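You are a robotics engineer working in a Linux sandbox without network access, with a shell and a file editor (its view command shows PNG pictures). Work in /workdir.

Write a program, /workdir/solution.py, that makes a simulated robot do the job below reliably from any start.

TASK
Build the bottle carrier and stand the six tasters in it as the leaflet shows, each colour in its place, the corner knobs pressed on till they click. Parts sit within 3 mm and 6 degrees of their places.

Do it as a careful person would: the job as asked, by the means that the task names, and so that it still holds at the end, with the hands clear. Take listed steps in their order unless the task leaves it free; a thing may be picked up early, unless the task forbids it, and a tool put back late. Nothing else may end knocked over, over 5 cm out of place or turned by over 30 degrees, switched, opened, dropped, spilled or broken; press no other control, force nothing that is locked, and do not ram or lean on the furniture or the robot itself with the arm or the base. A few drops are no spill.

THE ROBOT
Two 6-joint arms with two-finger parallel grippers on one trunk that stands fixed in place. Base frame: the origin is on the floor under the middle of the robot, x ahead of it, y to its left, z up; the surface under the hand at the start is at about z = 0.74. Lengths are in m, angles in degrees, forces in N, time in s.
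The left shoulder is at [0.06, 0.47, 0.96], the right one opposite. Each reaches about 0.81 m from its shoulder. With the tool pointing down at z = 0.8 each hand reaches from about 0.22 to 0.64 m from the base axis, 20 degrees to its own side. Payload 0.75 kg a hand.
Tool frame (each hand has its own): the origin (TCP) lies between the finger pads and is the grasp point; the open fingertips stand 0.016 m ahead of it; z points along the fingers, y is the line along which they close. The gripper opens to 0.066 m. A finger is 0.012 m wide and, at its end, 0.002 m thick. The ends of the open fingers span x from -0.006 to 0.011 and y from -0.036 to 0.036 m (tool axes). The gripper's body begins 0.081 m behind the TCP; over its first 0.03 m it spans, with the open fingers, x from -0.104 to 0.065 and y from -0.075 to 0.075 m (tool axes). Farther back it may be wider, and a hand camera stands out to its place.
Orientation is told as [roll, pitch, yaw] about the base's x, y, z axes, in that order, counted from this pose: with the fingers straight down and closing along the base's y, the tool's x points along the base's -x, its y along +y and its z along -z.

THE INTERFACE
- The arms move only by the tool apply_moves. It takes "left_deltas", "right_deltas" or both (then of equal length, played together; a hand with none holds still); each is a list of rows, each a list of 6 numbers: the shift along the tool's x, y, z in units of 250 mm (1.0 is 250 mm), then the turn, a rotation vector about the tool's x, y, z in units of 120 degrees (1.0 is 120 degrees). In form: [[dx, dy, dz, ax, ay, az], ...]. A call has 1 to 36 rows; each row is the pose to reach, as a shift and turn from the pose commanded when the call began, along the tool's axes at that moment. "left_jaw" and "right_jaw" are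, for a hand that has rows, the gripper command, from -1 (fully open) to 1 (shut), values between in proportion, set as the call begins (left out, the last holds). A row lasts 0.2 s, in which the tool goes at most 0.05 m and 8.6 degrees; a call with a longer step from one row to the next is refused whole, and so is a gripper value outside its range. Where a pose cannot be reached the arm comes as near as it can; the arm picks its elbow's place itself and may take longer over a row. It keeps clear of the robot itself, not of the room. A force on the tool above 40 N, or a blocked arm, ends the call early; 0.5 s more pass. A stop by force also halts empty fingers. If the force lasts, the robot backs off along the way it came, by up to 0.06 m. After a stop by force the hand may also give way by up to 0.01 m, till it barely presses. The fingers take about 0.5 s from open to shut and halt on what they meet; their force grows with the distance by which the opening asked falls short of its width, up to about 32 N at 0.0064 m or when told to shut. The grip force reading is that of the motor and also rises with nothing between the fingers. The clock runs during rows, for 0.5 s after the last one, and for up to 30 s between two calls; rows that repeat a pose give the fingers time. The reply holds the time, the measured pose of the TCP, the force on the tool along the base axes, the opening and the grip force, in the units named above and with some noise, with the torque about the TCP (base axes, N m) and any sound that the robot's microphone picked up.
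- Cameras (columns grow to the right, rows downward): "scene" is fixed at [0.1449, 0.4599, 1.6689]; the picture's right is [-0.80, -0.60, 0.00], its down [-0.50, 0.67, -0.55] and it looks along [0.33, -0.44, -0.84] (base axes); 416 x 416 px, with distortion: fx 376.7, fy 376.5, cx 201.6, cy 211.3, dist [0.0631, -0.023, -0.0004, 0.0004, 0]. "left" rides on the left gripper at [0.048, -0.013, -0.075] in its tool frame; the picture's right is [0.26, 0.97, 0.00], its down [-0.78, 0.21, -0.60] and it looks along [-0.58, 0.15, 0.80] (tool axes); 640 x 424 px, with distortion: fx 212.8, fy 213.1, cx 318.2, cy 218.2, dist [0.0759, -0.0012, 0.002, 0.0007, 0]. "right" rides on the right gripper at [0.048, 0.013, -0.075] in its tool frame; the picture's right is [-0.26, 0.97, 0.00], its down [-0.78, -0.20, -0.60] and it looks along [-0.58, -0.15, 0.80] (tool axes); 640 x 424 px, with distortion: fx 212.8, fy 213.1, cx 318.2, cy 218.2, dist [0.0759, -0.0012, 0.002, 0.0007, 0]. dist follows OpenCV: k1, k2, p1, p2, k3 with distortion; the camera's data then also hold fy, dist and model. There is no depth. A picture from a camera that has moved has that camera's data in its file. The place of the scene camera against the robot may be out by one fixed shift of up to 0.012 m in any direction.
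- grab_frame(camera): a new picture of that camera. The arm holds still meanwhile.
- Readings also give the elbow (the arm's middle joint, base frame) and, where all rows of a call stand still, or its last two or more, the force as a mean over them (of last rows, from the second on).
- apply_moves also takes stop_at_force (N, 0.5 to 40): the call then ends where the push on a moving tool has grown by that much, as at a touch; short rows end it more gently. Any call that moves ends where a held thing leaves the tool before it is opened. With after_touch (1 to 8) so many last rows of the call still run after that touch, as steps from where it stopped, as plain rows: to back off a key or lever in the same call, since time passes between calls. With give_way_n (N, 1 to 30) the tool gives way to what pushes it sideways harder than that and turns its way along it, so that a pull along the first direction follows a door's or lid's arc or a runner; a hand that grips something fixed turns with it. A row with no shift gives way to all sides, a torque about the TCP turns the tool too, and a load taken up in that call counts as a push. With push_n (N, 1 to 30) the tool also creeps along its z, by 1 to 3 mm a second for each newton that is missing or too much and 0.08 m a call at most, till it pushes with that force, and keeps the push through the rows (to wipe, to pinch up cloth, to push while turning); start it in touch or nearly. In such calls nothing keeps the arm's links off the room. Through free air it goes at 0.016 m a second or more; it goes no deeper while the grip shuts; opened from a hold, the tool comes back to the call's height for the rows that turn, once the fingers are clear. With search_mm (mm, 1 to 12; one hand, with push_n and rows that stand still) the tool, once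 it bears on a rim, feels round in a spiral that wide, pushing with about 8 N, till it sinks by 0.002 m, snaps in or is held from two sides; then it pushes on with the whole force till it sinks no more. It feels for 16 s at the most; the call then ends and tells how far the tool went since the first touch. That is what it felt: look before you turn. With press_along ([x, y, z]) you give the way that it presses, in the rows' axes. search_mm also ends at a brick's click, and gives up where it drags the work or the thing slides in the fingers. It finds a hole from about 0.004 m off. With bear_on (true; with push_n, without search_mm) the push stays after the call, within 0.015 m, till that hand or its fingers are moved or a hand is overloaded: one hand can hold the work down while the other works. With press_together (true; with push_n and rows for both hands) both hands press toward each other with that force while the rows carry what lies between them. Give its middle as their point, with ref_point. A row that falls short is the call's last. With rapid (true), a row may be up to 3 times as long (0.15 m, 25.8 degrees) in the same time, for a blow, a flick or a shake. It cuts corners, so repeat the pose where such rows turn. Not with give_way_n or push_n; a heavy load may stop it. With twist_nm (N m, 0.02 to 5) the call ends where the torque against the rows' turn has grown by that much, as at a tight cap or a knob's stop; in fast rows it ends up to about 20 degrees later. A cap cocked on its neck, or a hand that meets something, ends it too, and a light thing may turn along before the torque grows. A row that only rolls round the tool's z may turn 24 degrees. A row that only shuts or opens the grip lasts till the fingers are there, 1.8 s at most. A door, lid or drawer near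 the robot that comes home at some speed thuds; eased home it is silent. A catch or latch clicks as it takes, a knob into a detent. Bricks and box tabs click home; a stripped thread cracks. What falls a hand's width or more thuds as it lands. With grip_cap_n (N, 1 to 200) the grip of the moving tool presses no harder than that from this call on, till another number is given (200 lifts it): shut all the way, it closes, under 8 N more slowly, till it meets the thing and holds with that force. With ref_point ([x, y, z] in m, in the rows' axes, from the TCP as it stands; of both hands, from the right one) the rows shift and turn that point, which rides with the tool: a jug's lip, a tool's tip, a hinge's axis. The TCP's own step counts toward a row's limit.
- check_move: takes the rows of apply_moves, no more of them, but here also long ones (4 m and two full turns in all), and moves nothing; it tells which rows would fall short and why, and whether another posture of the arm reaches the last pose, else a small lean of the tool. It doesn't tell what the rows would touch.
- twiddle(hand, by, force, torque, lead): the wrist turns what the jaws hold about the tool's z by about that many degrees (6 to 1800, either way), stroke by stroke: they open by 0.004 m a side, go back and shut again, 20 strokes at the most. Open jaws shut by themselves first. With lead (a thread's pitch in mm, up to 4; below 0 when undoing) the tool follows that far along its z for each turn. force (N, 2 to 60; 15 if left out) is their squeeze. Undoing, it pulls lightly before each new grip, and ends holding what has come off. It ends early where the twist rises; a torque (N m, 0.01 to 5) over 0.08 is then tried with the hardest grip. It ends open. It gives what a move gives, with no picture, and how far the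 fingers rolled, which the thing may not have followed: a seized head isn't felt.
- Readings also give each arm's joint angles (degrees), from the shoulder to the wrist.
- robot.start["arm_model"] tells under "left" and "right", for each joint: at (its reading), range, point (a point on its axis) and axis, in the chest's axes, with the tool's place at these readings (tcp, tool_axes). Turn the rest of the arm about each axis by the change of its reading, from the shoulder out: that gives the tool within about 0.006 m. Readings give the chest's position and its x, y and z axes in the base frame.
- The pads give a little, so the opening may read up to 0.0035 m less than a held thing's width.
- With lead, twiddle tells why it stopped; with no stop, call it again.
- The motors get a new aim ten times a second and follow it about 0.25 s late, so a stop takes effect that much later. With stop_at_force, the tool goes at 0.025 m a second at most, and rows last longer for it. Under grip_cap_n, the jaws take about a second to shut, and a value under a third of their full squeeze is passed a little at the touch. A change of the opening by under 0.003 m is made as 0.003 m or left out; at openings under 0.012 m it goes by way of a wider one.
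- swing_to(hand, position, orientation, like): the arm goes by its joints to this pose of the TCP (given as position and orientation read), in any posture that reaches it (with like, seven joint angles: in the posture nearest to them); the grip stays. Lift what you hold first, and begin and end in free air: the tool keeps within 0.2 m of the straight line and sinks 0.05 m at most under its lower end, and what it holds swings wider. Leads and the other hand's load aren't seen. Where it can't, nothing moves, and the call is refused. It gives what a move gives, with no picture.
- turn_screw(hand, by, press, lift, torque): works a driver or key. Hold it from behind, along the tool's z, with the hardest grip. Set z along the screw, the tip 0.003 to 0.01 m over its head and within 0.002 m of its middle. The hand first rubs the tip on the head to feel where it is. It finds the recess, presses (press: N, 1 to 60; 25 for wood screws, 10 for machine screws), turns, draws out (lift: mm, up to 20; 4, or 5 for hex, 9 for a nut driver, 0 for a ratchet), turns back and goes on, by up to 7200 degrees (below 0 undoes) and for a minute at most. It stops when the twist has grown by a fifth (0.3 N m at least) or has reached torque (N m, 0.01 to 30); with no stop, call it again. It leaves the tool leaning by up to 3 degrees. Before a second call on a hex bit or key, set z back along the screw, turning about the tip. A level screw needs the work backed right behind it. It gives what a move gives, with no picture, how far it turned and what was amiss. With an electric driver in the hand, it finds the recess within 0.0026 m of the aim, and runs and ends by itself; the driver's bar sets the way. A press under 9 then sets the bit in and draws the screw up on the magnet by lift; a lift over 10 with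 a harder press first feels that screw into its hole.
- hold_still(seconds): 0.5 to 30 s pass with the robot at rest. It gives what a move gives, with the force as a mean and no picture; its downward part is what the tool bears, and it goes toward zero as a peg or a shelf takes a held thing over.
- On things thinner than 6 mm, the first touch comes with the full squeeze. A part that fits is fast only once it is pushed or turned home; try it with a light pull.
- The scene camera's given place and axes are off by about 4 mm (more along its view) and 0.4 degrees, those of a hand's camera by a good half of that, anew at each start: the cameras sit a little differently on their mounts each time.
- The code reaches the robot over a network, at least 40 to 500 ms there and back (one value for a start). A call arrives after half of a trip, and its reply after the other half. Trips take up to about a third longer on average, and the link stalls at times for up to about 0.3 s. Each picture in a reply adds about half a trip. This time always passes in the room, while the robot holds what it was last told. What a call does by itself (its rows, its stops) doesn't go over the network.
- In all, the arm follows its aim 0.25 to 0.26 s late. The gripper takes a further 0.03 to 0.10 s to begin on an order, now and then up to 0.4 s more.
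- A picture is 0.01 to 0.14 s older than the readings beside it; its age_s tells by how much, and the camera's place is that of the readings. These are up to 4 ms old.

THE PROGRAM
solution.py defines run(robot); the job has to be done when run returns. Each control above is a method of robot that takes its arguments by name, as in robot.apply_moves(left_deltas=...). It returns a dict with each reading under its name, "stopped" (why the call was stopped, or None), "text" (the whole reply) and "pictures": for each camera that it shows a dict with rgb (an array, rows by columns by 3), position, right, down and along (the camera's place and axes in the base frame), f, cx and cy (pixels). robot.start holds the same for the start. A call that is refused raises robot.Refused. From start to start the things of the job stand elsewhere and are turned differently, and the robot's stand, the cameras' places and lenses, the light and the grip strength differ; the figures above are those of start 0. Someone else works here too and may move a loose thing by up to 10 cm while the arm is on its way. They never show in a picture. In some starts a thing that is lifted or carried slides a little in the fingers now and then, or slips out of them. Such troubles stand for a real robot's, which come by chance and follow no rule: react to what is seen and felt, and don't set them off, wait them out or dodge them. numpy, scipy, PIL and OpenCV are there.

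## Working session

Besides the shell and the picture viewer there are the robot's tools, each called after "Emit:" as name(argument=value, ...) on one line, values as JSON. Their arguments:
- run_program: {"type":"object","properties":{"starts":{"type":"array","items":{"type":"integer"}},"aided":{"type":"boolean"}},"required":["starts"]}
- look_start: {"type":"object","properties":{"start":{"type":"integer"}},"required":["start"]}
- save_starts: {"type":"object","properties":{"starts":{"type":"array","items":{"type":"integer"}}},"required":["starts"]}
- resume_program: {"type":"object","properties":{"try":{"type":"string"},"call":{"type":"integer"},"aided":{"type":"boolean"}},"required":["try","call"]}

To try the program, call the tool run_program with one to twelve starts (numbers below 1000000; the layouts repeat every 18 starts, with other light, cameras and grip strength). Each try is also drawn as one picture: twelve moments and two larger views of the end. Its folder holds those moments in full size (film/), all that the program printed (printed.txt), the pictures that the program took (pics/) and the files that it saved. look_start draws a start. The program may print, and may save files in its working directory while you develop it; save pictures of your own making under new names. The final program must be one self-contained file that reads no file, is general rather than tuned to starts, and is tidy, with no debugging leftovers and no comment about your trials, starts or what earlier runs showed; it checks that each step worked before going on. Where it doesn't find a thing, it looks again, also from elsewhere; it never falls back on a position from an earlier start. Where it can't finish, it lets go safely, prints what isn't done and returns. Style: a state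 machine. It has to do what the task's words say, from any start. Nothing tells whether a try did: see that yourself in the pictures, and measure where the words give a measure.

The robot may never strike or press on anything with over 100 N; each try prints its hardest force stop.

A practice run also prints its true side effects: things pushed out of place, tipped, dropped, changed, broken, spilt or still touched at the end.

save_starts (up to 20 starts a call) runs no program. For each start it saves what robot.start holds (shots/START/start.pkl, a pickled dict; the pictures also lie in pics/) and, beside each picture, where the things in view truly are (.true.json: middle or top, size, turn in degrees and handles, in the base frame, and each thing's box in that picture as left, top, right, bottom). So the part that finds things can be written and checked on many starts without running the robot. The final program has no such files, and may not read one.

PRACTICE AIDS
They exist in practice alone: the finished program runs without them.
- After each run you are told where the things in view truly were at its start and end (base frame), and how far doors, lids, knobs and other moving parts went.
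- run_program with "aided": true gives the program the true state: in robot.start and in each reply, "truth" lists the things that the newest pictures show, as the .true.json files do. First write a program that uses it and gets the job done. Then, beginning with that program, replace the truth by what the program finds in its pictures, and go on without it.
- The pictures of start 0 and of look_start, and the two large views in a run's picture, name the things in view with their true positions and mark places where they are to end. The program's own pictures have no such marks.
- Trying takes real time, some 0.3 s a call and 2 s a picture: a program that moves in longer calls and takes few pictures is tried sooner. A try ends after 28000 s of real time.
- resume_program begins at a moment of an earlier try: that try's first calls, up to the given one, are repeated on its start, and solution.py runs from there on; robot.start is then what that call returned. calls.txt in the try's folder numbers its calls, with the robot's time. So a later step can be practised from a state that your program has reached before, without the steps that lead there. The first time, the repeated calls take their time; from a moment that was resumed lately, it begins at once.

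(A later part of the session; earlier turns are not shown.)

```bash
cd /workdir; cat dev/src/80_job.py
```

```text
# ---------------------------------------------------------------- the job

# Points of the table to look at, as (x, y, yaw of the hand in degrees).
SURVEY = {"left": [(0.35, 0.33, 0), (0.56, 0.33, 0), (0.48, 0.36, -90), (0.50, 0.14, -90), (0.55, 0.10, -10),
                   (0.34, 0.10, -10)],
          "right": [(0.31, -0.32, 0), (0.47, -0.32, 0), (0.62, -0.32, 0), (0.56, -0.37, 90), (0.38, -0.37, 70),
                    (0.47, -0.20, 90), (0.56, -0.06, 100), (0.61, -0.14, 10), (0.46, -0.10, 10), (0.31, -0.10, 10),
                    (0.40, -0.12, -80)]}
# Views of the base that exercise the wrist, as (distance, yaw from outward, lean, sway), the last three in degrees.
GAUGING = [(0.20, 0, 0, 0), (0.16, 75, 0, 15), (0.17, 145, 10, 0), (0.14, 20, 30, -15), (0.16, -75, 0, -15),
           (0.14, -130, 10, 10)]
# Views that show the base even if it has been moved.
SEEKING = [(0.20, 60, 0, 0), (0.20, 0, 10, 0)]
# Slanting views, which show how high a part sits.
CHECKING = [(0.13, 30, 25, -25), (0.13, -30, 25, 25)]
MOST_TROUBLES, MOST_LEGS = 14, 70


class Job:
    """The state machine: each state is a method that returns the next one."""

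    def __init__(self, robot):
        self.left, self.right = self.arms = [Arm(robot, "left"), Arm(robot, "right")]
        self.calibration, self.scene = Calibration(self.arms), Scene()
        self.views, self.base_placed, self.unclicked = {}, False, 0
        self.surveys = self.vain_surveys = self.drags = self.legs = self.troubles = self.attempts = 0
        self.leg = self.goal = self.offset = self.in_hand = self.watcher = None
        # The state that a thing which has been let go in its place still has to pass.
        self.pending = None

    def step(self, state):
        """Runs one state and returns the next."""
        try:
            return state()
        except Exception as trouble:
            print(f"{state.__name__}: {trouble}")
            self.troubles += 1
            if state == self.finish:
                return None
            return self.recover if self.troubles < MOST_TROUBLES + 3 else self.finish

    @property
    def giving_up(self):
        return self.troubles >= MOST_TROUBLES or self.legs > MOST_LEGS

    # ---- looking

    def park(self, arm):
        if distance(arm.tool(), arm.parking) > 0.02:
            arm.travel(arm.parking)

    def other(self, arm):
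        return self.left if arm is self.right else self.right

    def use(self, arm):
        """Takes the other arm out of the way."""
        self.watcher = None
        self.park(self.other(arm))
        return arm

    def pictures(self, arm, poses):
        shots = []
        for pose in poses:
            if pose is not None:
                self.use(arm).travel(pose)
                shots.append(arm.picture())
        return shots

    def look_round(self, arm, point, views):
        outward = np.arctan2(*(point - arm.shoulder)[1::-1])
        return self.pictures(arm, [arm.viewpoint(point, away, outward + yaw * DEG, lean * DEG, sway * DEG)
                                   for away, yaw, lean, sway in views])

    def gauge(self, arm):
        """Calibrates the arm on the base, with some close views and its other pictures of the base in this spot."""
        calibration, earlier = self.calibration, list(self.calibration.sightings)
        close = self.look_round(arm, calibration.base[:3, 3] + 0.03 * UP, GAUGING)
        self.views[arm] += close
        for shot in close:
            found = fit_base_loosely(shot, [calibration.base])
            if found.score > 0.75 and found.count > 150 and upright(found.pose):
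                calibration.see_base(shot, found)
                calibration.update()
        calibration.sightings = list(earlier)
        for shot in self.views[arm]:
            found = fit(BASE, calibration.base, [shot], spread(4, 1), (5, 3, 2, 2))
            if found.score > 0.75 and found.count > 150:
                calibration.see_base(shot, found)
        calibration.update()
        self.scene.base.put(calibration.base)
        if len(calibration.sightings) < len(earlier) + 2:
            raise Trouble(f"the {arm.side} camera doesn't show the base clearly")

    def gauge_both(self, first, second):
        """Calibrates both arms, and makes sure that the base has stood still meanwhile."""
        self.gauge(first)
        self.gauge(second)
        base = self.scene.base.pose
        found = fit(BASE, base, self.look_round(first, base[:3, 3] + 0.04 * UP, SEEKING), spread(4, 1), (5, 3, 2, 2))
        if found.score < 0.6 or distance(found.pose, base) > 4 * MM:
            raise Trouble("the base has moved")

    def fit_carrier(self, shots, doubt=spread((8, 8, 0.7), (0.2, 0.2, 3)), finder=None):
        """The base with what is in it, near where it should be unless another finder is given."""
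        scene, base = self.scene, self.scene.base
        unsure = self.thing if self.holding or self.pending else None
        shape, others = scene.laden(base, unsure), scene.others(base, unsure, *scene.load_of(base))
        if unsure:
            others.append((unsure.shape, self.arm.tool() @ self.in_hand if self.holding else unsure.pose))
        return finder(shape, base.pose, shots, others) if finder else refit(shape, base.pose, shots, doubt, others, 0.65)

    def find_carrier(self, shots):
        """Corrects the base's pose by the pictures."""
        found = self.fit_carrier(shots)
        if found.score < (0.42 if distance(found.pose, self.scene.base.pose) < 2 * MM else 0.5):
            raise Trouble("the base isn't where it was")
        self.scene.base.put(found.pose)
        return found

    def seek_carrier(self, arm):
        """Finds the base from above, also where it has been moved; returns the last picture."""
        base = self.scene.base
        shots = self.look_round(arm, base.pose[:3, 3] + 0.04 * UP, SEEKING)
        near = self.fit_carrier(shots)
        elsewhere = self.fit_carrier(shots, finder=find_moved) if near.score < 0.62 else near
        if elsewhere.score > max(near.score + 0.08, 0.5):
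            base.put(elsewhere.pose)
            self.base_placed = bool(self.scene.load_of(base))
            shots = self.look_round(arm, base.pose[:3, 3] + 0.04 * UP, SEEKING)
        self.find_carrier(shots)
        return shots[-1]

    def align(self, shot):
        """Sets a picture's camera right by the base in it; tells whether that shows clearly."""
        found = self.fit_carrier([shot], spread(3, 0.7))
        if found.score > 0.5:
            shot.correction = self.scene.base.pose @ inverse(found.pose)
        return found.score > 0.5

    def find_again(self, thing, shots):
        """Corrects the pose of a thing that should be about where it was."""
        scene, doubt = self.scene, spread((6, 6, 2 if upright(thing.pose) else 6), (3, 3, 0.01))
        if thing.bearer is scene.rack:
            scene.rack.put(refit(scene.laden(scene.rack), scene.rack.pose, shots, spread((8, 8, 1), (0.3, 0.3, 2))).pose)
            doubt = spread((3, 0.7, 0.4), (2, 0.3, 0.7))
        elif thing.bearer is scene.base:
            self.find_carrier(shots)
            doubt = spread(0.6, (0.5, 0.5, 0.01))
        elif thing.shape in BOARDS:
            doubt = spread((4, 4, 0.4), (0.5, 0.3, 3))
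        found = refit(thing.shape, thing.pose, shots, doubt, scene.others(thing), 0.6)
        if found.score < 0.45 or found.count < 20:
            raise Trouble(f"the {thing.name} isn't where it was")
        thing.put(found.pose, thing.bearer)
        return found

    def find_slab(self, slab, shots, seek):
        """Finds the rack or the tray; once known, it counts as moved only where the pictures clearly say so."""
        if slab.pose is None:
            found = seek()
            if found.score < 0.55:
                raise Trouble(f"the {slab.name} doesn't show")
        else:
            shape = self.scene.laden(slab)
            found = fit(shape, slab.pose, clearest(shots, shape, slab.pose, 6), spread((3, 3, 1), 0.3))
            elsewhere = seek() if found.score < 0.55 else found
            if elsewhere.score > max(found.score + 0.2, 0.6) and distance(elsewhere.pose, slab.pose) < 0.13:
                found = elsewhere
        slab.put(found.pose)

    def find_in_hand(self, shots, margin):
        found = fit_held(self.thing.shape, self.in_hand, shots, self.scene.others(self.thing), margin)
        self.in_hand = found.pose
        return found

    def observe(self, margin=0.12):
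        """Looks at the held thing and at the base under it; tells whether the thing has moved in the fingers."""
        if not self.gripping:
            raise Trouble(f"the {self.thing.name} has left the fingers")
        shots, before = [self.arm.picture()], self.in_hand
        self.find_carrier(shots)
        if self.watcher:
            side = self.watcher.picture()
            side.screens = [(hand_bulk(self.leg.grip.width), self.arm.tool())]
            if self.align(side):
                shots.append(side)
        self.find_in_hand(shots, margin)
        ends = np.array([[-1, 0, -1], [1, 0, -1]]) * self.thing.shape.half
        return np.linalg.norm(carry(self.in_hand, ends) - carry(before, ends), axis=1).max() > 2.5 * MM

    # ---- the thing being moved, and its place

    @property
    def thing(self):
        return self.leg.thing

    @property
    def arm(self):
        return self.leg.arm

    @property
    def holding(self):
        return self.in_hand is not None

    @property
    def gripping(self):
        """Whether the fingers stand as far apart as the thing is wide."""
        return max(self.leg.grip.width - 4 * MM, 1.5 * MM) < self.arm.opening < self.leg.grip.width + 2 * MM

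    @property
    def fitting(self):
        return fitting_of(self.thing.shape)

    @property
    def foot(self):
        """The middle of the held thing's underside, in the tool frame."""
        return self.in_hand @ shift(z=-self.thing.shape.half[Z])

    @property
    def seat(self):
        """The held thing's pose in its place."""
        return self.scene.base.pose @ self.goal

    @property
    def entry(self):
        """The held thing's pose as it meets the mouth of its place."""
        return self.seat @ shift(z=self.fitting.rim + self.thing.shape.half[Z] - self.goal[Z, 3]) @ self.offset

    @property
    def entered(self):
        """Whether both ends of the held thing are in the mouth of its place."""
        miss = gap(self.entry, self.arm.tool() @ self.in_hand)
        return np.hypot(*miss[:2]) < 8 * MM and abs(miss[5]) < 10 * DEG and self.height_over(self.entry).max() < -3 * MM

    @property
    def well_held(self):
        """Whether the thing can go to its place as it now sits in the fingers."""
        tools = np.array([self.inspection, self.entry @ inverse(self.in_hand), self.seat @ inverse(self.in_hand)])
        slid = gap(self.leg.grip.hold @ PAD, inverse(self.in_hand) @ PAD)
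        return self.arm.leeway(tools, POSSIBLE).min() > 3 * DEG and slid[Z] > -11 * MM and abs(slid[4]) < 18 * DEG

    @property
    def inspection(self):
        """A tool pose near the entry at which the held thing shows against the plain floor of the base."""
        aside = 0.022 if self.thing.shape in BOARDS else 0
        return self.arm.raised(self.entry @ shift(aside) @ inverse(self.in_hand), self.fitting.lift + 8 * MM)

    def height_over(self, pose):
        """How much higher than at the pose the two ends of the held thing's underside are."""
        half = self.thing.shape.half
        ends = np.array([[-half[X], 0, -half[Z]], [half[X], 0, -half[Z]]])
        return carry(inverse(pose) @ self.arm.tool() @ self.in_hand, ends)[:, Z] + half[Z]

    def follow_leg(self, leg):
        self.leg, self.legs = leg, self.legs + 1
        self.goal, self.offset = inverse(self.scene.base.pose) @ leg.end, np.eye(4)

    def plan_on(self, grip):
        """Finds a new way for the thing that is held in this grip; returns the state that begins it."""
        arm, thing, scene = self.arm, self.thing, self.scene
        thing.put(arm.tool() @ self.in_hand)
        rests, arms = scene.rests(thing), [arm, self.other(arm)]
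        goals = scene.goals_for(thing) if self.base_placed and not self.giving_up else []
        leg = (thing.shape in BOARDS and scene.route(arms, thing, goals, (), grip) or scene.route(arms, thing, goals, rests, grip)
               or scene.route(arms, thing, [(pose, None) for pose in rests], (), grip))
        if not leg:
            raise Trouble(f"there is no way on with the {thing.name}")
        self.follow_leg(leg)
        return self.bring if leg.place else self.set_down

    def try_again(self, complaint):
        """Counts a failed attempt, and shifts the next one a little in case the pictures mislead."""
        self.attempts += 1
        if self.attempts % 9 == 0:
            raise Trouble(complaint)
        self.offset = shift(*CHANCE.uniform(-1, 1, 2) * min(self.attempts - 1, 5) * 0.3 * MM)
        return self.inspect

    def grasp(self):
        """Shuts the fingers, and tells whether the thing is between them."""
        self.arm.jaws(0)
        return self.gripping

    def take_up(self, in_hand):
        """From now on the thing is held, at this pose in the tool frame."""
        self.in_hand, self.arm.load, self.arm.clicked = in_hand, [carry(in_hand, self.thing.shape.skin)], False
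        self.thing.put(self.thing.pose)

    def let_go(self):
        self.in_hand, self.arm.load = None, []
        self.arm.jaws(opening_for(self.leg.grip))

    def leave_in_place(self):
        """Lets go of the thing on its seat; returns the state that it has to pass next."""
        self.let_go()
        self.thing.put(self.seat, self.scene.base, self.leg.place)
        self.thing.placings += 1
        self.pending = self.press if self.thing.shape is KNOB else self.check
        return self.pending

    def withdraw(self, arm):
        """Lifts the empty hand clear of everything and opens it."""
        arm.follow(arm.way_up(arm.tool(), 0.012), learn=False)
        arm.jaws(OPEN)

    # ---- states: getting ready

    def start(self):
        for arm in self.arms:
            arm.swing(arm.solve(arm.parking))
        return self.survey

    def survey(self):
        """Takes pictures of the whole table, from other places each time."""
        for arm in self.arms:
            spots = SURVEY[arm.side] + CHANCE.uniform(-1, 1, (len(SURVEY[arm.side]), 3)) * (0.03, 0.03, 30) * bool(self.surveys)
            self.views[arm] = self.pictures(arm, [arm.viewpoint(np.array([x, y, TABLE]), 0.25, yaw * DEG)
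                                                  for x, y, yaw in spots])
        self.surveys += 1
        return self.take_stock if self.scene.load_of(self.scene.base) else self.calibrate

    def calibrate(self):
        """Finds the bare base, and lets both arms learn their errors on it."""
        calibration, shots = self.calibration, self.views[self.left]
< truncated lines 327-356 >
...(right, right + left):
            scene.things += [Thing(colour_of(bottle.pose, shots), bottle.pose)
                             for bottle in find_bottles(shots, scene.others(), scene.lacking(BOTTLE))]
            scene.things += [Thing("knob", knob.pose)
                             for knob in find_knobs(shots, scene.others(), scene.outline, scene.lacking(KNOB))]
        for thing in scene.loose:
            if not thing.bearer:
                scene.set_free(thing, thing.pose)
        complete = sorted(thing.name for thing in scene.loose) == sorted(place.name for place in scene.vacant)
        self.vain_surveys = 0 if complete else self.vain_surveys + 1
        return self.survey if 0 < self.vain_surveys < 3 else self.choose

    def place_base(self):
        """Draws the base by a post to where both arms can work on it; first takes things out of its way."""
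        scene = self.scene
        path, blocking = scene.base_path(self.left, self.right)
        leg = scene.way_aside(self.arms, blocking, [(BASE, pose) for pose in path[::3]])
        if leg:
            self.follow_leg(leg)
            return self.pick
        if len(path) == 1 or self.drags > 3:
            if (scene.base.pose[:3, 3] - self.right.shoulder) @ scene.base.pose[:3, Y] < 0:
                scene.base.put(scene.base.pose @ turn(Z, np.pi))
            self.base_placed = True
            return self.choose
        arm, hold = scene.drag_hold(self.arms, path)
        self.use(arm).jaws(DRAG_OPENING)
        arm.travel(shift(z=0.035) @ scene.base.pose @ hold)
        self.find_carrier([arm.picture()])
        arm.line(scene.base.pose @ hold, pace=0.01)
        if not 0.016 < arm.jaws(0) < 0.022:
            raise Trouble("the fingers missed the base's post")
        self.drags += 1
        arm.follow(arm.solve(path @ hold))
        self.calibration.new_spot(arm.tool() @ inverse(hold))
        arm.jaws(DRAG_OPENING)
        self.withdraw(arm)
        self.views = {arm: [] for arm in self.arms}
        self.gauge_both(self.right, self.left)
        return self.place_base

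    # ---- states: moving one thing

    def choose(self):
        """Picks the next thing, where it goes and how it gets there."""
        if self.giving_up or not (self.pending or self.scene.vacant):
            return self.finish
        if self.pending:
            return self.pending
        if not self.base_placed:
            return self.place_base
        self.follow_leg(self.scene.next_leg(self.arms))
        self.attempts = 0
        return self.pick

    def pick(self):
        arm, thing, grip = self.use(self.arm), self.thing, self.leg.grip
        hold = inverse(thing.pose) @ self.leg.start @ grip.hold
        arm.jaws(opening_for(grip))
        arm.travel(arm.raised(thing.pose @ hold, 0.07))
        shots = [arm.picture()]
        self.find_again(thing, shots)
        arm.line(arm.raised(thing.pose @ hold, 0.028))
        shots.append(arm.picture())
        self.find_again(thing, shots[1:])
        self.find_again(thing, shots)
        if thing.shape is BOTTLE and colour_of(thing.pose, shots) not in (thing.name, None):
            raise Trouble(f"this is no {thing.name}")
        if thing.shape is KNOB and right_side_up(thing.pose, shots) < -0.9:
            thing.put(thing.pose @ DOWN)
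            return self.choose
        self.scene.failed.append(thing.pose @ hold)
        for higher in (0, 2.5 * MM) if thing.bearer is self.scene.rack else (0,):
            arm.settle(shift(z=higher) @ thing.pose @ hold, 1.2 * MM)
            if self.grasp():
                break
            arm.jaws(opening_for(grip))
        else:
            raise Trouble(f"the fingers missed the {thing.name}")
        self.scene.failed.pop()
        self.take_up(between_pads(inverse(arm.tool()) @ thing.pose @ hold @ inverse(grip.hold)))
        if self.leg.place and self.entered:
            return self.centre if thing.shape is BOTTLE else self.lower
        arm.line(arm.raised(arm.tool(), 0.02), pace=0.01)
        return self.bring if self.leg.place else self.set_down

    def set_down(self):
        """Sets the thing down on a free spot."""
        arm, thing, end = self.use(self.arm), self.thing, self.leg.end
        arm.travel(arm.raised(end @ inverse(self.in_hand), 0.025))
        self.find_in_hand([arm.picture()], 0.03)
        arm.line(shift(z=-1.5 * MM) @ end @ inverse(self.in_hand), pace=0.005, learn=False)
        self.let_go()
        thing.put(end)
        self.withdraw(arm)
        shots = self.look_round(arm, end[:3, 3], CHECKING + GAUGING[3:4])
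        if thing.shape is KNOB:
            thing.put(fit_knob(end, shots, self.scene.others(thing)).pose)
        self.find_again(thing, shots)
        self.scene.set_free(thing, thing.pose)
        return self.choose

    def bring(self):
        """Carries the thing to above its place; the other arm comes to watch a tall thing from the side."""
        self.use(self.arm).travel(self.inspection)
        if self.thing.shape is not KNOB:
            tools = [self.inspection, shift(z=0.04) @ self.inspection, self.seat @ inverse(self.in_hand)]
            hands = [(hand_bulk(self.leg.grip.width), tool) for tool in tools]
            lookout = self.scene.lookout(self.other(self.arm), self.seat, hands)
            if lookout is not None:
                self.watcher = self.other(self.arm)
                self.watcher.travel(lookout)
        return self.inspect

    def inspect(self):
        """Lifts the thing out of its place, levelled lest it jam, and measures how it sits in the fingers."""
        arm = self.arm
        if self.entered and self.well_held:
            arm.line(self.entry @ shift(z=self.height_over(self.entry).max() + MM) @ inverse(self.in_hand), learn=False)
        rise = self.fitting.lift + 8 * MM - self.height_over(self.entry).mean()
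        if rise > 6 * MM:
            arm.line(shift(z=rise) @ arm.tool(), learn=False)
        if self.well_held:
            if distance(arm.tool(), self.inspection) > 6 * MM:
                arm.line(self.inspection)
            self.observe(-1)
        if self.well_held:
            return self.insert if self.thing.shape is BOTTLE else self.aim
        return self.regrip if self.thing.shape in BOARDS else self.reroute

    def aim(self):
        """Poises the thing over the mouth of its place."""
        arm, fitting = self.arm, self.fitting
        for _ in range(4):
            arm.take_aim(self.entry @ inverse(self.in_hand), self.foot, fitting.tolerance, fitting.lift)
            if self.observe():
                return self.try_again(f"the {self.thing.name} keeps moving in the fingers")
            if arm.poised(self.entry @ inverse(self.in_hand), self.foot, 1.7 * fitting.tolerance):
                break
        return self.dip

    def dip(self):
        """Sets the thing into the mouth of its place, and makes sure that no end sits up on the rim."""
        arm = self.arm
        arm.dip(self.height_over(self.entry).mean() + 10 * MM, self.foot)
        self.observe(0.06)
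        if self.entered and self.thing.shape is KNOB:
            return self.lower
        if self.entered:
            arm.line(self.entry @ shift(z=-22 * MM) @ inverse(self.in_hand), pace=0.004, learn=False)
            self.observe()
            if self.height_over(self.entry).max() < -12 * MM:
                return self.lower
        return self.try_again(f"the {self.thing.name} doesn't enter its place")

    def lower(self):
        """Lets the thing down till it stands on its seat; takes it up a little and down again where it catches."""
        arm, fitting = self.arm, self.fitting
        for count in range(5):
            if count:
                height = self.height_over(self.seat).max() + 5 * MM
                arm.line(shift(z=height) @ self.seat @ inverse(self.in_hand), learn=False)
                self.find_carrier([arm.picture()])
            for beyond in (1.5 * MM, 3.5 * MM):
                arm.line(shift(z=-beyond) @ self.seat @ inverse(self.in_hand), pace=0.004, learn=False)
                if self.height_over(self.seat).mean() < fitting.proud + 0.3 * MM:
                    break
            heights = self.height_over(self.seat)
            if heights.mean() < fitting.drop and heights.max() < fitting.drop + 3 * MM:
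                return self.leave_in_place()
        return self.try_again(f"the {self.thing.name} doesn't go down")

    def insert(self):
        """Lowers a bottle part of the way into its cell, in which it has play."""
        self.arm.sink(self.entry @ shift(z=-22 * MM) @ inverse(self.in_hand))
        if self.observe() or not self.entered or self.height_over(self.entry).max() > -15 * MM:
            return self.try_again(f"the {self.thing.name} doesn't enter its cell")
        self.watcher = None
        return self.centre

    def centre(self):
        """Lowers a bottle to just over the floor, and lets go once it hangs in the middle of its cell."""
        for count in range(12):
            self.arm.sink(shift(z=3 * MM) @ self.seat @ inverse(self.in_hand))
            height = self.height_over(self.seat).mean()
            if count == 0 and self.observe(0.2) or height > 11 * MM:
                break
            aside = np.hypot(*gap(self.seat, self.arm.tool() @ self.foot)[:2])
            if aside < (0.9 + 0.1 * count) * MM and height < self.fitting.drop:
                return self.leave_in_place()
        return self.try_again(f"the {self.thing.name} doesn't go down")

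    def press(self):
        """Presses the knob with the shut fingertips, harder and harder till it clicks."""
        arm, knob = self.use(self.arm), self.thing
        turned = (knob.pose @ self.leg.grip.hold)[:3, :3]
        tip = shift((4.75 - 3 * np.sign(turned[Z, X]) * (abs(turned[Z, X]) > 0.1)) * MM, 0, 15.5 * MM)

        def over_knob(height):
            return frame(turned, knob.pose[:3, 3] + (KNOB.half[Z] + MM + height) * UP) @ inverse(tip)

        for _ in range(3):
            if arm.clicked:
                break
            if distance(arm.tool(), over_knob(0)) > 0.04:
                arm.travel(over_knob(0.02))
            arm.line(shift(z=(over_knob(9 * MM) @ tip - arm.tool() @ tip)[Z, 3]) @ arm.tool(), pace=0.01, learn=False)
            arm.jaws(0)
            found = self.fit_carrier([arm.picture()])
            if found.score > 0.5:
                self.scene.base.put(found.pose)
            arm.settle(over_knob(5 * MM), 1.5 * MM)
            arm.line(over_knob(-1.5 * MM), pace=0.004, learn=False)
            joints = arm.joints
            for force in range(10, 31, 4):
                arm.press(joints, -force * UP, tip)
                if arm.clicked or distance(arm.tool() @ tip, over_knob(0) @ tip) > 9 * MM:
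                    break
            arm.press(joints, 0 * UP, tip)
        self.pending = self.check
        return self.check

    def check(self):
        """Looks whether the thing sits where it belongs; if not, it counts as loose again."""
        arm, thing, scene = self.use(self.arm), self.thing, self.scene
        self.withdraw(arm)
        shots = self.look_round(arm, thing.pose[:3, 3], CHECKING)
        self.find_carrier(shots)
        for shot in shots:
            self.align(shot)
        found = find_seated(thing.shape, thing.pose, shots, scene.others(thing))
        miss, self.pending = gap(thing.pose, found.pose), None
        if found.score < 0.38 and not arm.clicked:
            thing.put(thing.pose)
            raise Trouble(f"the {thing.name} doesn't show in its place")
        off_centre = thing.shape is BOTTLE and np.hypot(*miss[:2]) > (1.6 + 0.3 * thing.placings) * MM
        if (off_centre or miss[Z] > 2.5 * MM or np.linalg.norm(miss[3:]) > 5 * DEG) and not arm.clicked:
            thing.put(found.pose, scene.base)
        elif thing.shape is KNOB and not arm.clicked:
            self.unclicked += 1
        return self.choose

    # ---- states: after trouble, and at the end

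    def recover(self):
        """Gets the hands clear; goes on with a thing that is still held, or else looks at everything anew."""
        if self.holding and not self.grasp():
            self.let_go()
        if self.holding:
            return self.reroute
        for arm in self.arms:
            arm.jaws(min(arm.opening + 10 * MM, OPEN))
            self.withdraw(arm)
            arm.swing(arm.joints)
        if self.leg and self.thing in self.scene.loose and not self.thing.bearer and self.thing.shape not in BOARDS:
            self.scene.things.remove(self.thing)
        return self.finish if self.giving_up else self.survey

    def reroute(self):
        """Looks for the base again, and plans anew for the held thing as it now sits in the fingers."""
        arm = self.use(self.arm)
        arm.follow(arm.way_up(arm.tool(), 0.012), learn=False)
        shot = arm.picture() if self.giving_up else self.seek_carrier(arm)
        if self.thing.shape in BOARDS:
            return self.regrip
        self.find_in_hand([shot], 0.03)
        return self.plan_on(Grip(inverse(self.in_hand), self.leg.grip.width, 0))

    def regrip(self):
        """Stands the held board down so that it comes level, and takes a new grip without leaving it."""
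        arm, thing, grip = self.use(self.arm), self.thing, self.leg.grip
        tool = self.scene.stand(arm, thing, grip)
        if tool is None:
            return self.plan_on(Grip(inverse(self.in_hand), grip.width, 0))
        level = inverse(shift(*(inverse(self.in_hand) @ PAD - grip.hold @ PAD)[:3, 3]) @ grip.hold)
        standing = tool @ inverse(grip.hold) @ inverse(level)
        arm.load = [carry(self.in_hand, thing.shape.skin)]
        arm.travel(arm.raised(standing, TABLE + 0.035 - carry(standing, arm.load[0])[:, Z].min()))
        arm.line(shift(z=-2 * MM) @ standing, pace=0.004, learn=False)
        thing.put(shift(z=max(arm.tool()[Z, 3] - standing[Z, 3], 0)) @ standing @ level)
        arm.jaws(grip.width + 7 * MM)
        arm.settle(thing.pose @ grip.hold, 1.5 * MM)
        if not self.grasp():
            raise Trouble(f"the fingers missed the {thing.name}")
        self.take_up(between_pads(inverse(arm.tool()) @ thing.pose))
        arm.line(arm.raised(arm.tool(), 0.02), pace=0.01)
        return self.plan_on(grip)

    def finish(self):
        """Tells what isn't done, lets go of anything that is still held and takes the hands clear."""
        for place in self.scene.vacant:
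            print(f"not done: the {place.name} of step {place.step}")
        if self.pending:
            print(f"not done: making sure of the last {self.thing.name}")
        if self.unclicked:
            print(f"not done: {self.unclicked} of the knobs didn't click")
        if self.holding:
            self.arm.touch_down()
            self.let_go()
        for arm in self.arms:
            self.park(arm)
        return None


def run(robot):
    job = Job(robot)
    state = job.start
    while state:
        state = job.step(state)
```

```bash
cd /workdir; sed -n 322,360p dev/src/80_job.py; cat dev/src/40_arm.py
```

```text
        return self.take_stock if self.scene.load_of(self.scene.base) else self.calibrate

    def calibrate(self):
        """Finds the bare base, and lets both arms learn their errors on it."""
        calibration, shots = self.calibration, self.views[self.left]
        for arm in self.arms:
            if arm not in calibration.fingers:
                calibration.see_fingers(self.views[arm])
        calibration.forget_base()
        base = find_base(shots)
        for guess in slab_guesses(shots, BASE, ("base",)):
            if base is None:
                base = find_base(self.look_round(self.left, guess[:3, 3], GAUGING[::3]))
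        if base is None:
            raise Trouble("the base doesn't show")
        calibration.new_spot(base)
        self.gauge_both(self.left, self.right)
        self.base_placed = False
        return self.take_stock

    def take_stock(self):
        """Finds all the things in the pictures of the last survey."""
        scene, left, right = self.scene, self.views[self.left], self.views[self.right]
        scene.outline = table_outline(left + right)
        self.find_slab(scene.rack, left, lambda: find_rack(left, scene.laden(scene.rack)))
        self.find_slab(scene.tray, right, lambda: find_tray(right, [(RACK, scene.rack.pose), (BASE, scene.base.pose)]))
        if scene.load_of(scene.base):
            self.seek_carrier(self.left)
        for thing in [thing for thing in scene.loose if thing.shape not in BOARDS]:
            views = open_views(left + right, thing.shape, thing.pose, scene.others(thing, scene.tray), 4)
            found = fit(thing.shape, thing.pose, views, spread(3, (3, 3, 0.01)), others=scene.others(thing))
            if not (found.score > 0.72 if thing.shape is KNOB else
                    found.score > 0.55 and colour_of(found.pose, views) == thing.name):
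                scene.things.remove(thing)
        for shots in (right, right + left):
            scene.things += [Thing(colour_of(bottle.pose, shots), bottle.pose)
                             for bottle in find_bottles(shots, scene.others(), scene.lacking(BOTTLE))]
            scene.things += [Thing("knob", knob.pose)
                             for knob in find_knobs(shots, scene.others(), scene.outline, scene.lacking(KNOB))]

# ---------------------------------------------------------------- the arms

UPPER_ARM, FOREARM, HAND, BEND = np.hypot(0.3, 0.06), 0.3, 0.1997, np.arctan2(0.06, 0.3)
# The joints' ranges: those that plans keep to, and those that no move may leave.
PLANNED = np.array([[-120, -70, 27, -150, 11, -168], [120, 69, 160, 150, 120, 168]]) * DEG
POSSIBLE = np.array([[-170, -100, 14, -172, 4, -174], [170, 70, 172, 172, 125, 174]]) * DEG
STIFFNESS = np.array([87, 258, 240, 45, 94, 17])
OPEN, REACH, OVERHEAD = 0.066, 0.598, TABLE + 0.135
# How far joint offsets, the shoulder's place and the camera's seat may be from what the readings assume.
ERROR_DOUBT = np.r_[np.array([0.7, 0.5, 0.5, 2.5, 2.5, 2.5]) * DEG, np.array([8, 3, 3]) * MM, spread(2.5, 0.25)]


class Arm:
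    """One arm: its kinematics, the errors of its readings, and moves that allow for sag and friction."""

    def __init__(self, robot, side):
        self.robot, self.side = robot, side
        self.sign = 1 if side == "left" else -1
        self.shoulder = np.array([0.06, 0.47 * self.sign, 0.96])
        self.seat = shift(47.7 * MM, -12.6 * MM * self.sign, -75.1 * MM) \
            @ turn(Z, (90.04 - 14.82 * self.sign) * DEG) @ turn(X, -36.62 * DEG)
        self.parking = shift(0.24, self.shoulder[Y], 1.04) @ DOWN
        self.errors = np.zeros(15)
        self.sag_error, self.lag_error, self.droop = np.zeros((3, 6))
        self.camera_offsets, self.highlights = [], [np.percentile(robot.start["pictures"][side]["rgb"], 90)]
        self.aim, self.load, self.clicked = None, [], False
        self.note(robot.start)

    # ---- kinematics

    def forward(self, joints):
        waist, shoulder, elbow, twist, pitch, roll = np.moveaxis(joints, -1, 0)
        return (shift(*self.shoulder) @ turn(Z, waist) @ turn(Y, shoulder + BEND) @ shift(z=UPPER_ARM)
                @ turn(Y, elbow - BEND) @ shift(z=FOREARM) @ turn(Z, twist) @ turn(Y, pitch) @ turn(Z, roll)
                @ shift(z=HAND))

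    def backward(self, pose):
        x, y, z = np.moveaxis(pose[..., :3, 3] - HAND * pose[..., :3, 2] - self.shoulder, -1, 0)
        bend = np.arccos(np.clip((x * x + y * y + z * z - UPPER_ARM ** 2 - FOREARM ** 2)
                                 / (2 * UPPER_ARM * FOREARM), -1, 1))
        waist = np.arctan2(y, x)
        lean = np.arctan2(np.hypot(x, y), z) - np.arctan2(FOREARM * np.sin(bend), UPPER_ARM + FOREARM * np.cos(bend))
        rest = inverse(turn(Z, waist) @ turn(Y, lean + bend)) @ pose
        return np.stack([waist, lean - BEND, bend + BEND, np.arctan2(rest[..., 1, 2], rest[..., 0, 2]),
                         np.arccos(np.clip(rest[..., 2, 2], -1, 1)), np.arctan2(rest[..., 2, 1], -rest[..., 2, 0])], -1)

    def tool(self, joints=None):
        """Where the tool truly is at these joint readings."""
        return shift(*self.errors[6:9]) @ self.forward((self.joints if joints is None else joints) + self.errors[:6])

    @property
    def mount(self):
        return self.seat @ motion(self.errors[9:])

    def camera(self, joints):
        return self.tool(joints) @ self.mount

    def solve(self, pose):
        """The joint readings at which the tool is truly at the pose."""
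        return self.backward(shift(*-self.errors[6:9]) @ pose) - self.errors[:6]

    def leeway(self, pose, limits=PLANNED):
        """How far the joints stay from their limits at the pose; below 0 it is out of reach."""
        joints = self.solve(pose)
        return np.minimum(joints - limits[0], limits[1] - joints).min(-1)

    def stretch(self, pose):
        """The way from the shoulder to the wrist at the pose."""
        return pose[..., :3, 3] - HAND * pose[..., :3, 2] - self.shoulder - self.errors[6:9]

    def raised(self, pose, heights):
        """The pose lifted by the heights, and drawn in where the arm is too short for that."""
        poses = shift(z=heights) @ pose
        way = self.stretch(poses)
        most = np.maximum(REACH, np.linalg.norm(self.stretch(pose), axis=-1)) ** 2 - way[..., Z] ** 2
        keep = np.minimum(np.sqrt(np.maximum(most, 0)) / np.hypot(way[..., X], way[..., Y]), 1)
        return shift((keep - 1) * way[..., X], (keep - 1) * way[..., Y]) @ poses

    def viewpoint(self, point, away, yaw, lean=0, sway=0):
        """A tool pose above everything that points at the point; no farther away or more aslant than it has to be."""
        outward = np.arctan2(*(point - self.shoulder)[1::-1])
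        roll = np.clip((yaw - outward + np.pi) % (2 * np.pi) - np.pi, -150 * DEG, 150 * DEG)
        leans, aways = (grid.ravel() for grid in np.meshgrid(np.linspace(lean, 60 * DEG, 25), away + np.arange(12) / 100))
        poses = (shift(*point) @ turn(Z, outward) @ turn(Y, -leans) @ turn(X, sway) @ turn(Z, roll) @ DOWN
                 @ shift(z=-aways))
        able = (self.leeway(poses) > 3 * DEG) & (carry(poses, self.points)[..., Z].min(-1) > OVERHEAD - 0.01)
        return poses[able.argmax()] if able.any() else None

    def sag(self, joints):
        """How far the joints hang beyond their aim, and how far friction lets them trail it."""
        reach = UPPER_ARM * np.sin(joints[1] + BEND) + FOREARM * np.sin(joints[1] + joints[2])
        lever = (turn(Y, joints[1] + joints[2]) @ turn(Z, joints[3]) @ turn(Y, joints[4]))[0, 2]
        return (np.array([0, 2.3 * reach, 0.4, 0, 0.37 * lever, 0]) * DEG + self.sag_error,
                np.array([0.24, 1.5 * reach, 0.33, 0.1, 0.1, 0.27]) * DEG + self.lag_error)

    # ---- readings and pictures

    def listen(self, reply):
        sounds = [line for line in reply.get("text", "").splitlines() if line.startswith("heard")]
        self.clicked |= any("snap" in sound or "click" in sound for sound in sounds)
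        return reply

    def note(self, reply):
        self.reply = self.listen(reply)
        turned = Rotation.from_euler("xyz", reply[self.side + "_orientation"], degrees=True).as_matrix()
        self.read = frame(turned, reply[self.side + "_position"]) @ DOWN
        self.joints = self.backward(self.read)
        self.opening = reply[self.side + "_gripper_width"]

    @property
    def gain(self):
        """By how much this camera's pictures are brightened."""
        return float(np.clip(205 / np.median(self.highlights), 1, 4))

    def picture(self):
        picture = self.listen(self.robot.grab_frame(camera=self.side))["pictures"][self.side]
        self.highlights.append(np.percentile(picture["rgb"], 90))
        axes = Rotation.from_matrix(np.transpose([picture["right"], picture["down"], picture["along"]]))
        read = frame(axes.as_matrix(), picture["position"]) @ inverse(self.seat)
        self.camera_offsets.append(self.read[:3, 3] - read[:3, 3])
        return Shot(self, picture, self.backward(shift(*np.median(self.camera_offsets, axis=0)) @ read))

    # ---- moves

    def swing(self, joints):
        """Goes to the joints in one sweep, which also tells the motors' aim again."""
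        self.aim = joints - self.sag(joints)[0]
        pose = self.forward(self.aim)
        angles = Rotation.from_matrix((pose @ DOWN)[:3, :3]).as_euler("xyz", degrees=True)
        posture = np.insert(joints / DEG * [-self.sign, 1, 1, -self.sign, 1, -self.sign], 2, 0)
        self.note(self.robot.swing_to(hand=self.side, position=pose[:3, 3].tolist(),
                                      orientation=angles.tolist(), like=posture.tolist()))

    def send(self, aims, slack=spread(35, 9)):
        """Gives the motors these aims, one row or more for each; slack is how far the tool may stay from them."""
        path = np.array([self.aim, *aims])
        while True:
            steps = gap(self.forward(path[:-1]), self.forward(path[1:])) / spread(48, 8.3)
            long = np.flatnonzero(np.linalg.norm(steps.reshape(-1, 2, 3), axis=2).max(1) > 1)
            if not len(long):
                break
            path = np.insert(path, long + 1, (path[long] + path[long + 1]) / 2, axis=0)
        for first in range(1, len(path), 36):
            part = path[first:first + 36]
            rows = gap(self.forward(self.aim), self.forward(part)) / spread(250, 120)
            self.note(self.robot.apply_moves(**{self.side + "_deltas": rows.tolist()}))
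            self.aim = part[-1]
            short = np.abs(gap(self.forward(self.aim + self.sag(self.aim)[0]), self.read) / slack).max() > 1
            if self.reply["stopped"] or short:
                self.aim = self.joints
                raise Trouble(f"the {self.side} arm didn't get there: {self.reply['stopped'] or 'it fell short'}")

    def follow(self, path, learn=True, droop=0):
        """Goes through the joint readings of the path, then centres the aims in the friction band."""
        aims, last, way = [], self.joints, np.zeros(6)
        for joints in path:
            moving = np.abs(joints - last) > 0.02 * DEG
            way, last = np.where(moving, np.sign(joints - last), way), np.where(moving, joints, last)
            sag, lag = self.sag(joints)
            aims.append(np.where(way, joints - sag - droop + way * lag, self.aim))
        self.send(aims + 2 * aims[-1:] + [aims[-1] - way * lag])
        if learn:
            miss = np.clip(self.joints - path[-1], -0.5 * DEG, 0.5 * DEG)
            self.sag_error += 0.15 * miss * np.abs(way)
            self.lag_error -= 0.07 * miss * way

    def line(self, goal, pace=0.02, learn=True):
        """Moves the tool straight to the goal, by pace in each row."""
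        start = self.tool()
        step = gap(start, goal)
        count = int(max(np.linalg.norm(step[:3]), np.linalg.norm(step[3:]) * 0.2) / pace) + 1
        poses = start @ motion(np.outer(np.arange(1, count + 1) / count, step))
        if self.leeway(poses, POSSIBLE).min() < 0:
            raise Trouble(f"the {self.side} arm can't reach along the line")
        self.follow(self.solve(poses), learn)

    def settle(self, goal, tolerance):
        """Moves straight to the goal, and again while the pads are farther from it than the tolerance."""
        for count in range(4):
            self.line(goal, pace=0.012)
            miss = distance(self.tool() @ PAD, goal @ PAD)
            if miss > (9 if count else 15) * MM:
                raise Trouble(f"something is in the {self.side} hand's way")
            if miss < tolerance:
                return

    def sink(self, goal):
        """Goes down to the goal in short moves, learning how the joints droop under their load; stops if held up."""
        rise = (self.tool() - goal)[Z, 3]
        for height in np.linspace(rise, 0, int(abs(rise) / 0.01) + 2)[1:]:
            joints = self.solve(shift(z=height) @ goal)
            self.follow([joints], learn=False, droop=self.droop)
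            if (self.tool() - goal)[Z, 3] > height + 8 * MM:
                return
            if height:
                self.droop = np.clip(self.droop + 0.3 * (self.joints - joints), -DEG, DEG)

    @property
    def points(self):
        """Points all over the hand and what it holds, in the tool frame."""
        return np.vstack([hand_points(OPEN), *self.load])

    def way_up(self, pose, pace=0.025):
        """Joint readings that take the hand from the pose to above everything."""
        height = max(OVERHEAD - carry(pose, self.points)[:, Z].min(), 0)
        return self.solve(self.raised(pose, np.linspace(0, height, int(height / pace) + 2)))

    def way_to(self, goal):
        """Joint readings that take the hand up, over everything and down to the goal."""
        up, down = self.way_up(self.tool()), self.way_up(goal)[::-1]
        count = int(np.abs((down[0] - up[-1]) * [2, 2, 1.6, 1, 1, 0.9]).max() / (6 * DEG)) + 3
        across = up[-1] + np.outer(0.5 - 0.5 * np.cos(np.linspace(0, np.pi, count)), down[0] - up[-1])[1:-1]
        for _ in range(3):
            lowest = carry(self.tool(across), self.points)[..., Z].min(-1)
            across[:, 1] -= np.maximum(OVERHEAD - lowest, 0) / 0.5
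        return np.vstack([up[1:], across, down])

    def travel(self, goal):
        self.follow(self.way_to(goal))

    def jaws(self, opening):
        """Opens the fingers to a width or, with 0, grips; returns the opening reached."""
        command = {self.side + "_deltas": [[0] * 6] * 3, self.side + "_jaw": float(1 - 2 * min(opening / OPEN, 1))}
        self.note(self.robot.apply_moves(**command))
        return self.opening

    def touch_down(self):
        """Lowers the hand till it, or what it holds, touches something."""
        depth = carry(self.tool(), self.points)[:, Z].min() - TABLE + 5 * MM
        start = self.forward(self.aim)
        rows = gap(start, shift(z=-np.linspace(0, depth, 21)[1:]) @ start) / spread(250, 120)
        self.note(self.robot.apply_moves(stop_at_force=8, **{self.side + "_deltas": rows.tolist()}))
        self.aim = self.joints

    def crossing(self, entry, point):
        """How the joints' errors show at a point of the tool, once the shoulder has dipped it to the entry's height.

        Returns the joints at the entry pose, how the point rises with each, and its six errors for each.
        """
        target = self.solve(entry)
        slopes = gap(self.tool(target) @ point, self.tool(target + 1e-4 * np.eye(6)) @ point) / 1e-4
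        rise = slopes[:, :3] @ (entry @ point)[Z, :3]
        return target, rise, slopes - np.outer(rise / rise[1], slopes[1])

    def poised(self, entry, point, tolerance):
        target, _, slopes = self.crossing(entry, point)
        return np.linalg.norm((self.joints - target) @ slopes / tolerance) < 1

    def take_aim(self, entry, point, tolerance, lift):
        """Poises the tool over the entry pose, so that a dip of the shoulder alone takes the point through it.

        Only the waist turns smoothly; the other joints move in small jumps, so they are drawn back and set anew
        till they happen to stop well. tolerance is the error allowed in each of the point's six axes.
        """
        target, rise, slopes = self.crossing(entry, point)
        slopes, joint_axes = slopes / tolerance, np.eye(6)
        above = target + joint_axes[1] * lift / rise[1]
        if np.abs(self.joints - above).max() > 0.6 * DEG:
            self.follow([above + joint_axes[1] * 4 * MM / rise[1], above], learn=False)
        for count in range(12):
            miss = (self.joints - target) @ slopes
            if np.linalg.norm(miss) < 1 + count / 24:
                return
            cures = []
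            for joint in (0, 2, 3, 4, 5):
                free = sorted({0, joint})
                step = np.linalg.lstsq(slopes[free].T, -miss, rcond=None)[0] @ joint_axes[free]
                cures.append((np.linalg.norm(miss + step @ slopes) + 0.45 * (joint > 0), joint, step))
            _, joint, step = min(cures, key=lambda cure: cure[0])
            back = joint_axes[joint] * np.sign(rise[joint]) * CHANCE.uniform(0.7, 1.3) * DEG * (joint > 0)
            self.follow([self.joints + step + back, self.joints + step], learn=False)

    def dip(self, depth, point):
        """Lowers a point of the tool by the shoulder alone."""
        rise = self.crossing(self.tool(), point)[1][1]
        self.follow(self.joints - np.outer(np.linspace(0, depth, 6)[1:] / rise, np.eye(6)[1]), learn=False)

    def press(self, joints, force, point):
        """Has a point of the tool, which bears on something at these joints, push with a force given in the base frame."""
        places = (self.tool(joints + 1e-4 * np.vstack([np.zeros(6), np.eye(6)])) @ point)[:, :3, 3]
        torques = (places[1:] - places[0]) @ force / 1e-4
        sag, lag = self.sag(joints)
        aim = joints - sag + torques / STIFFNESS + np.clip(torques / STIFFNESS, -lag, lag)
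        self.send([*np.linspace(self.aim, aim, 5)[1:], aim], slack=np.inf)
```

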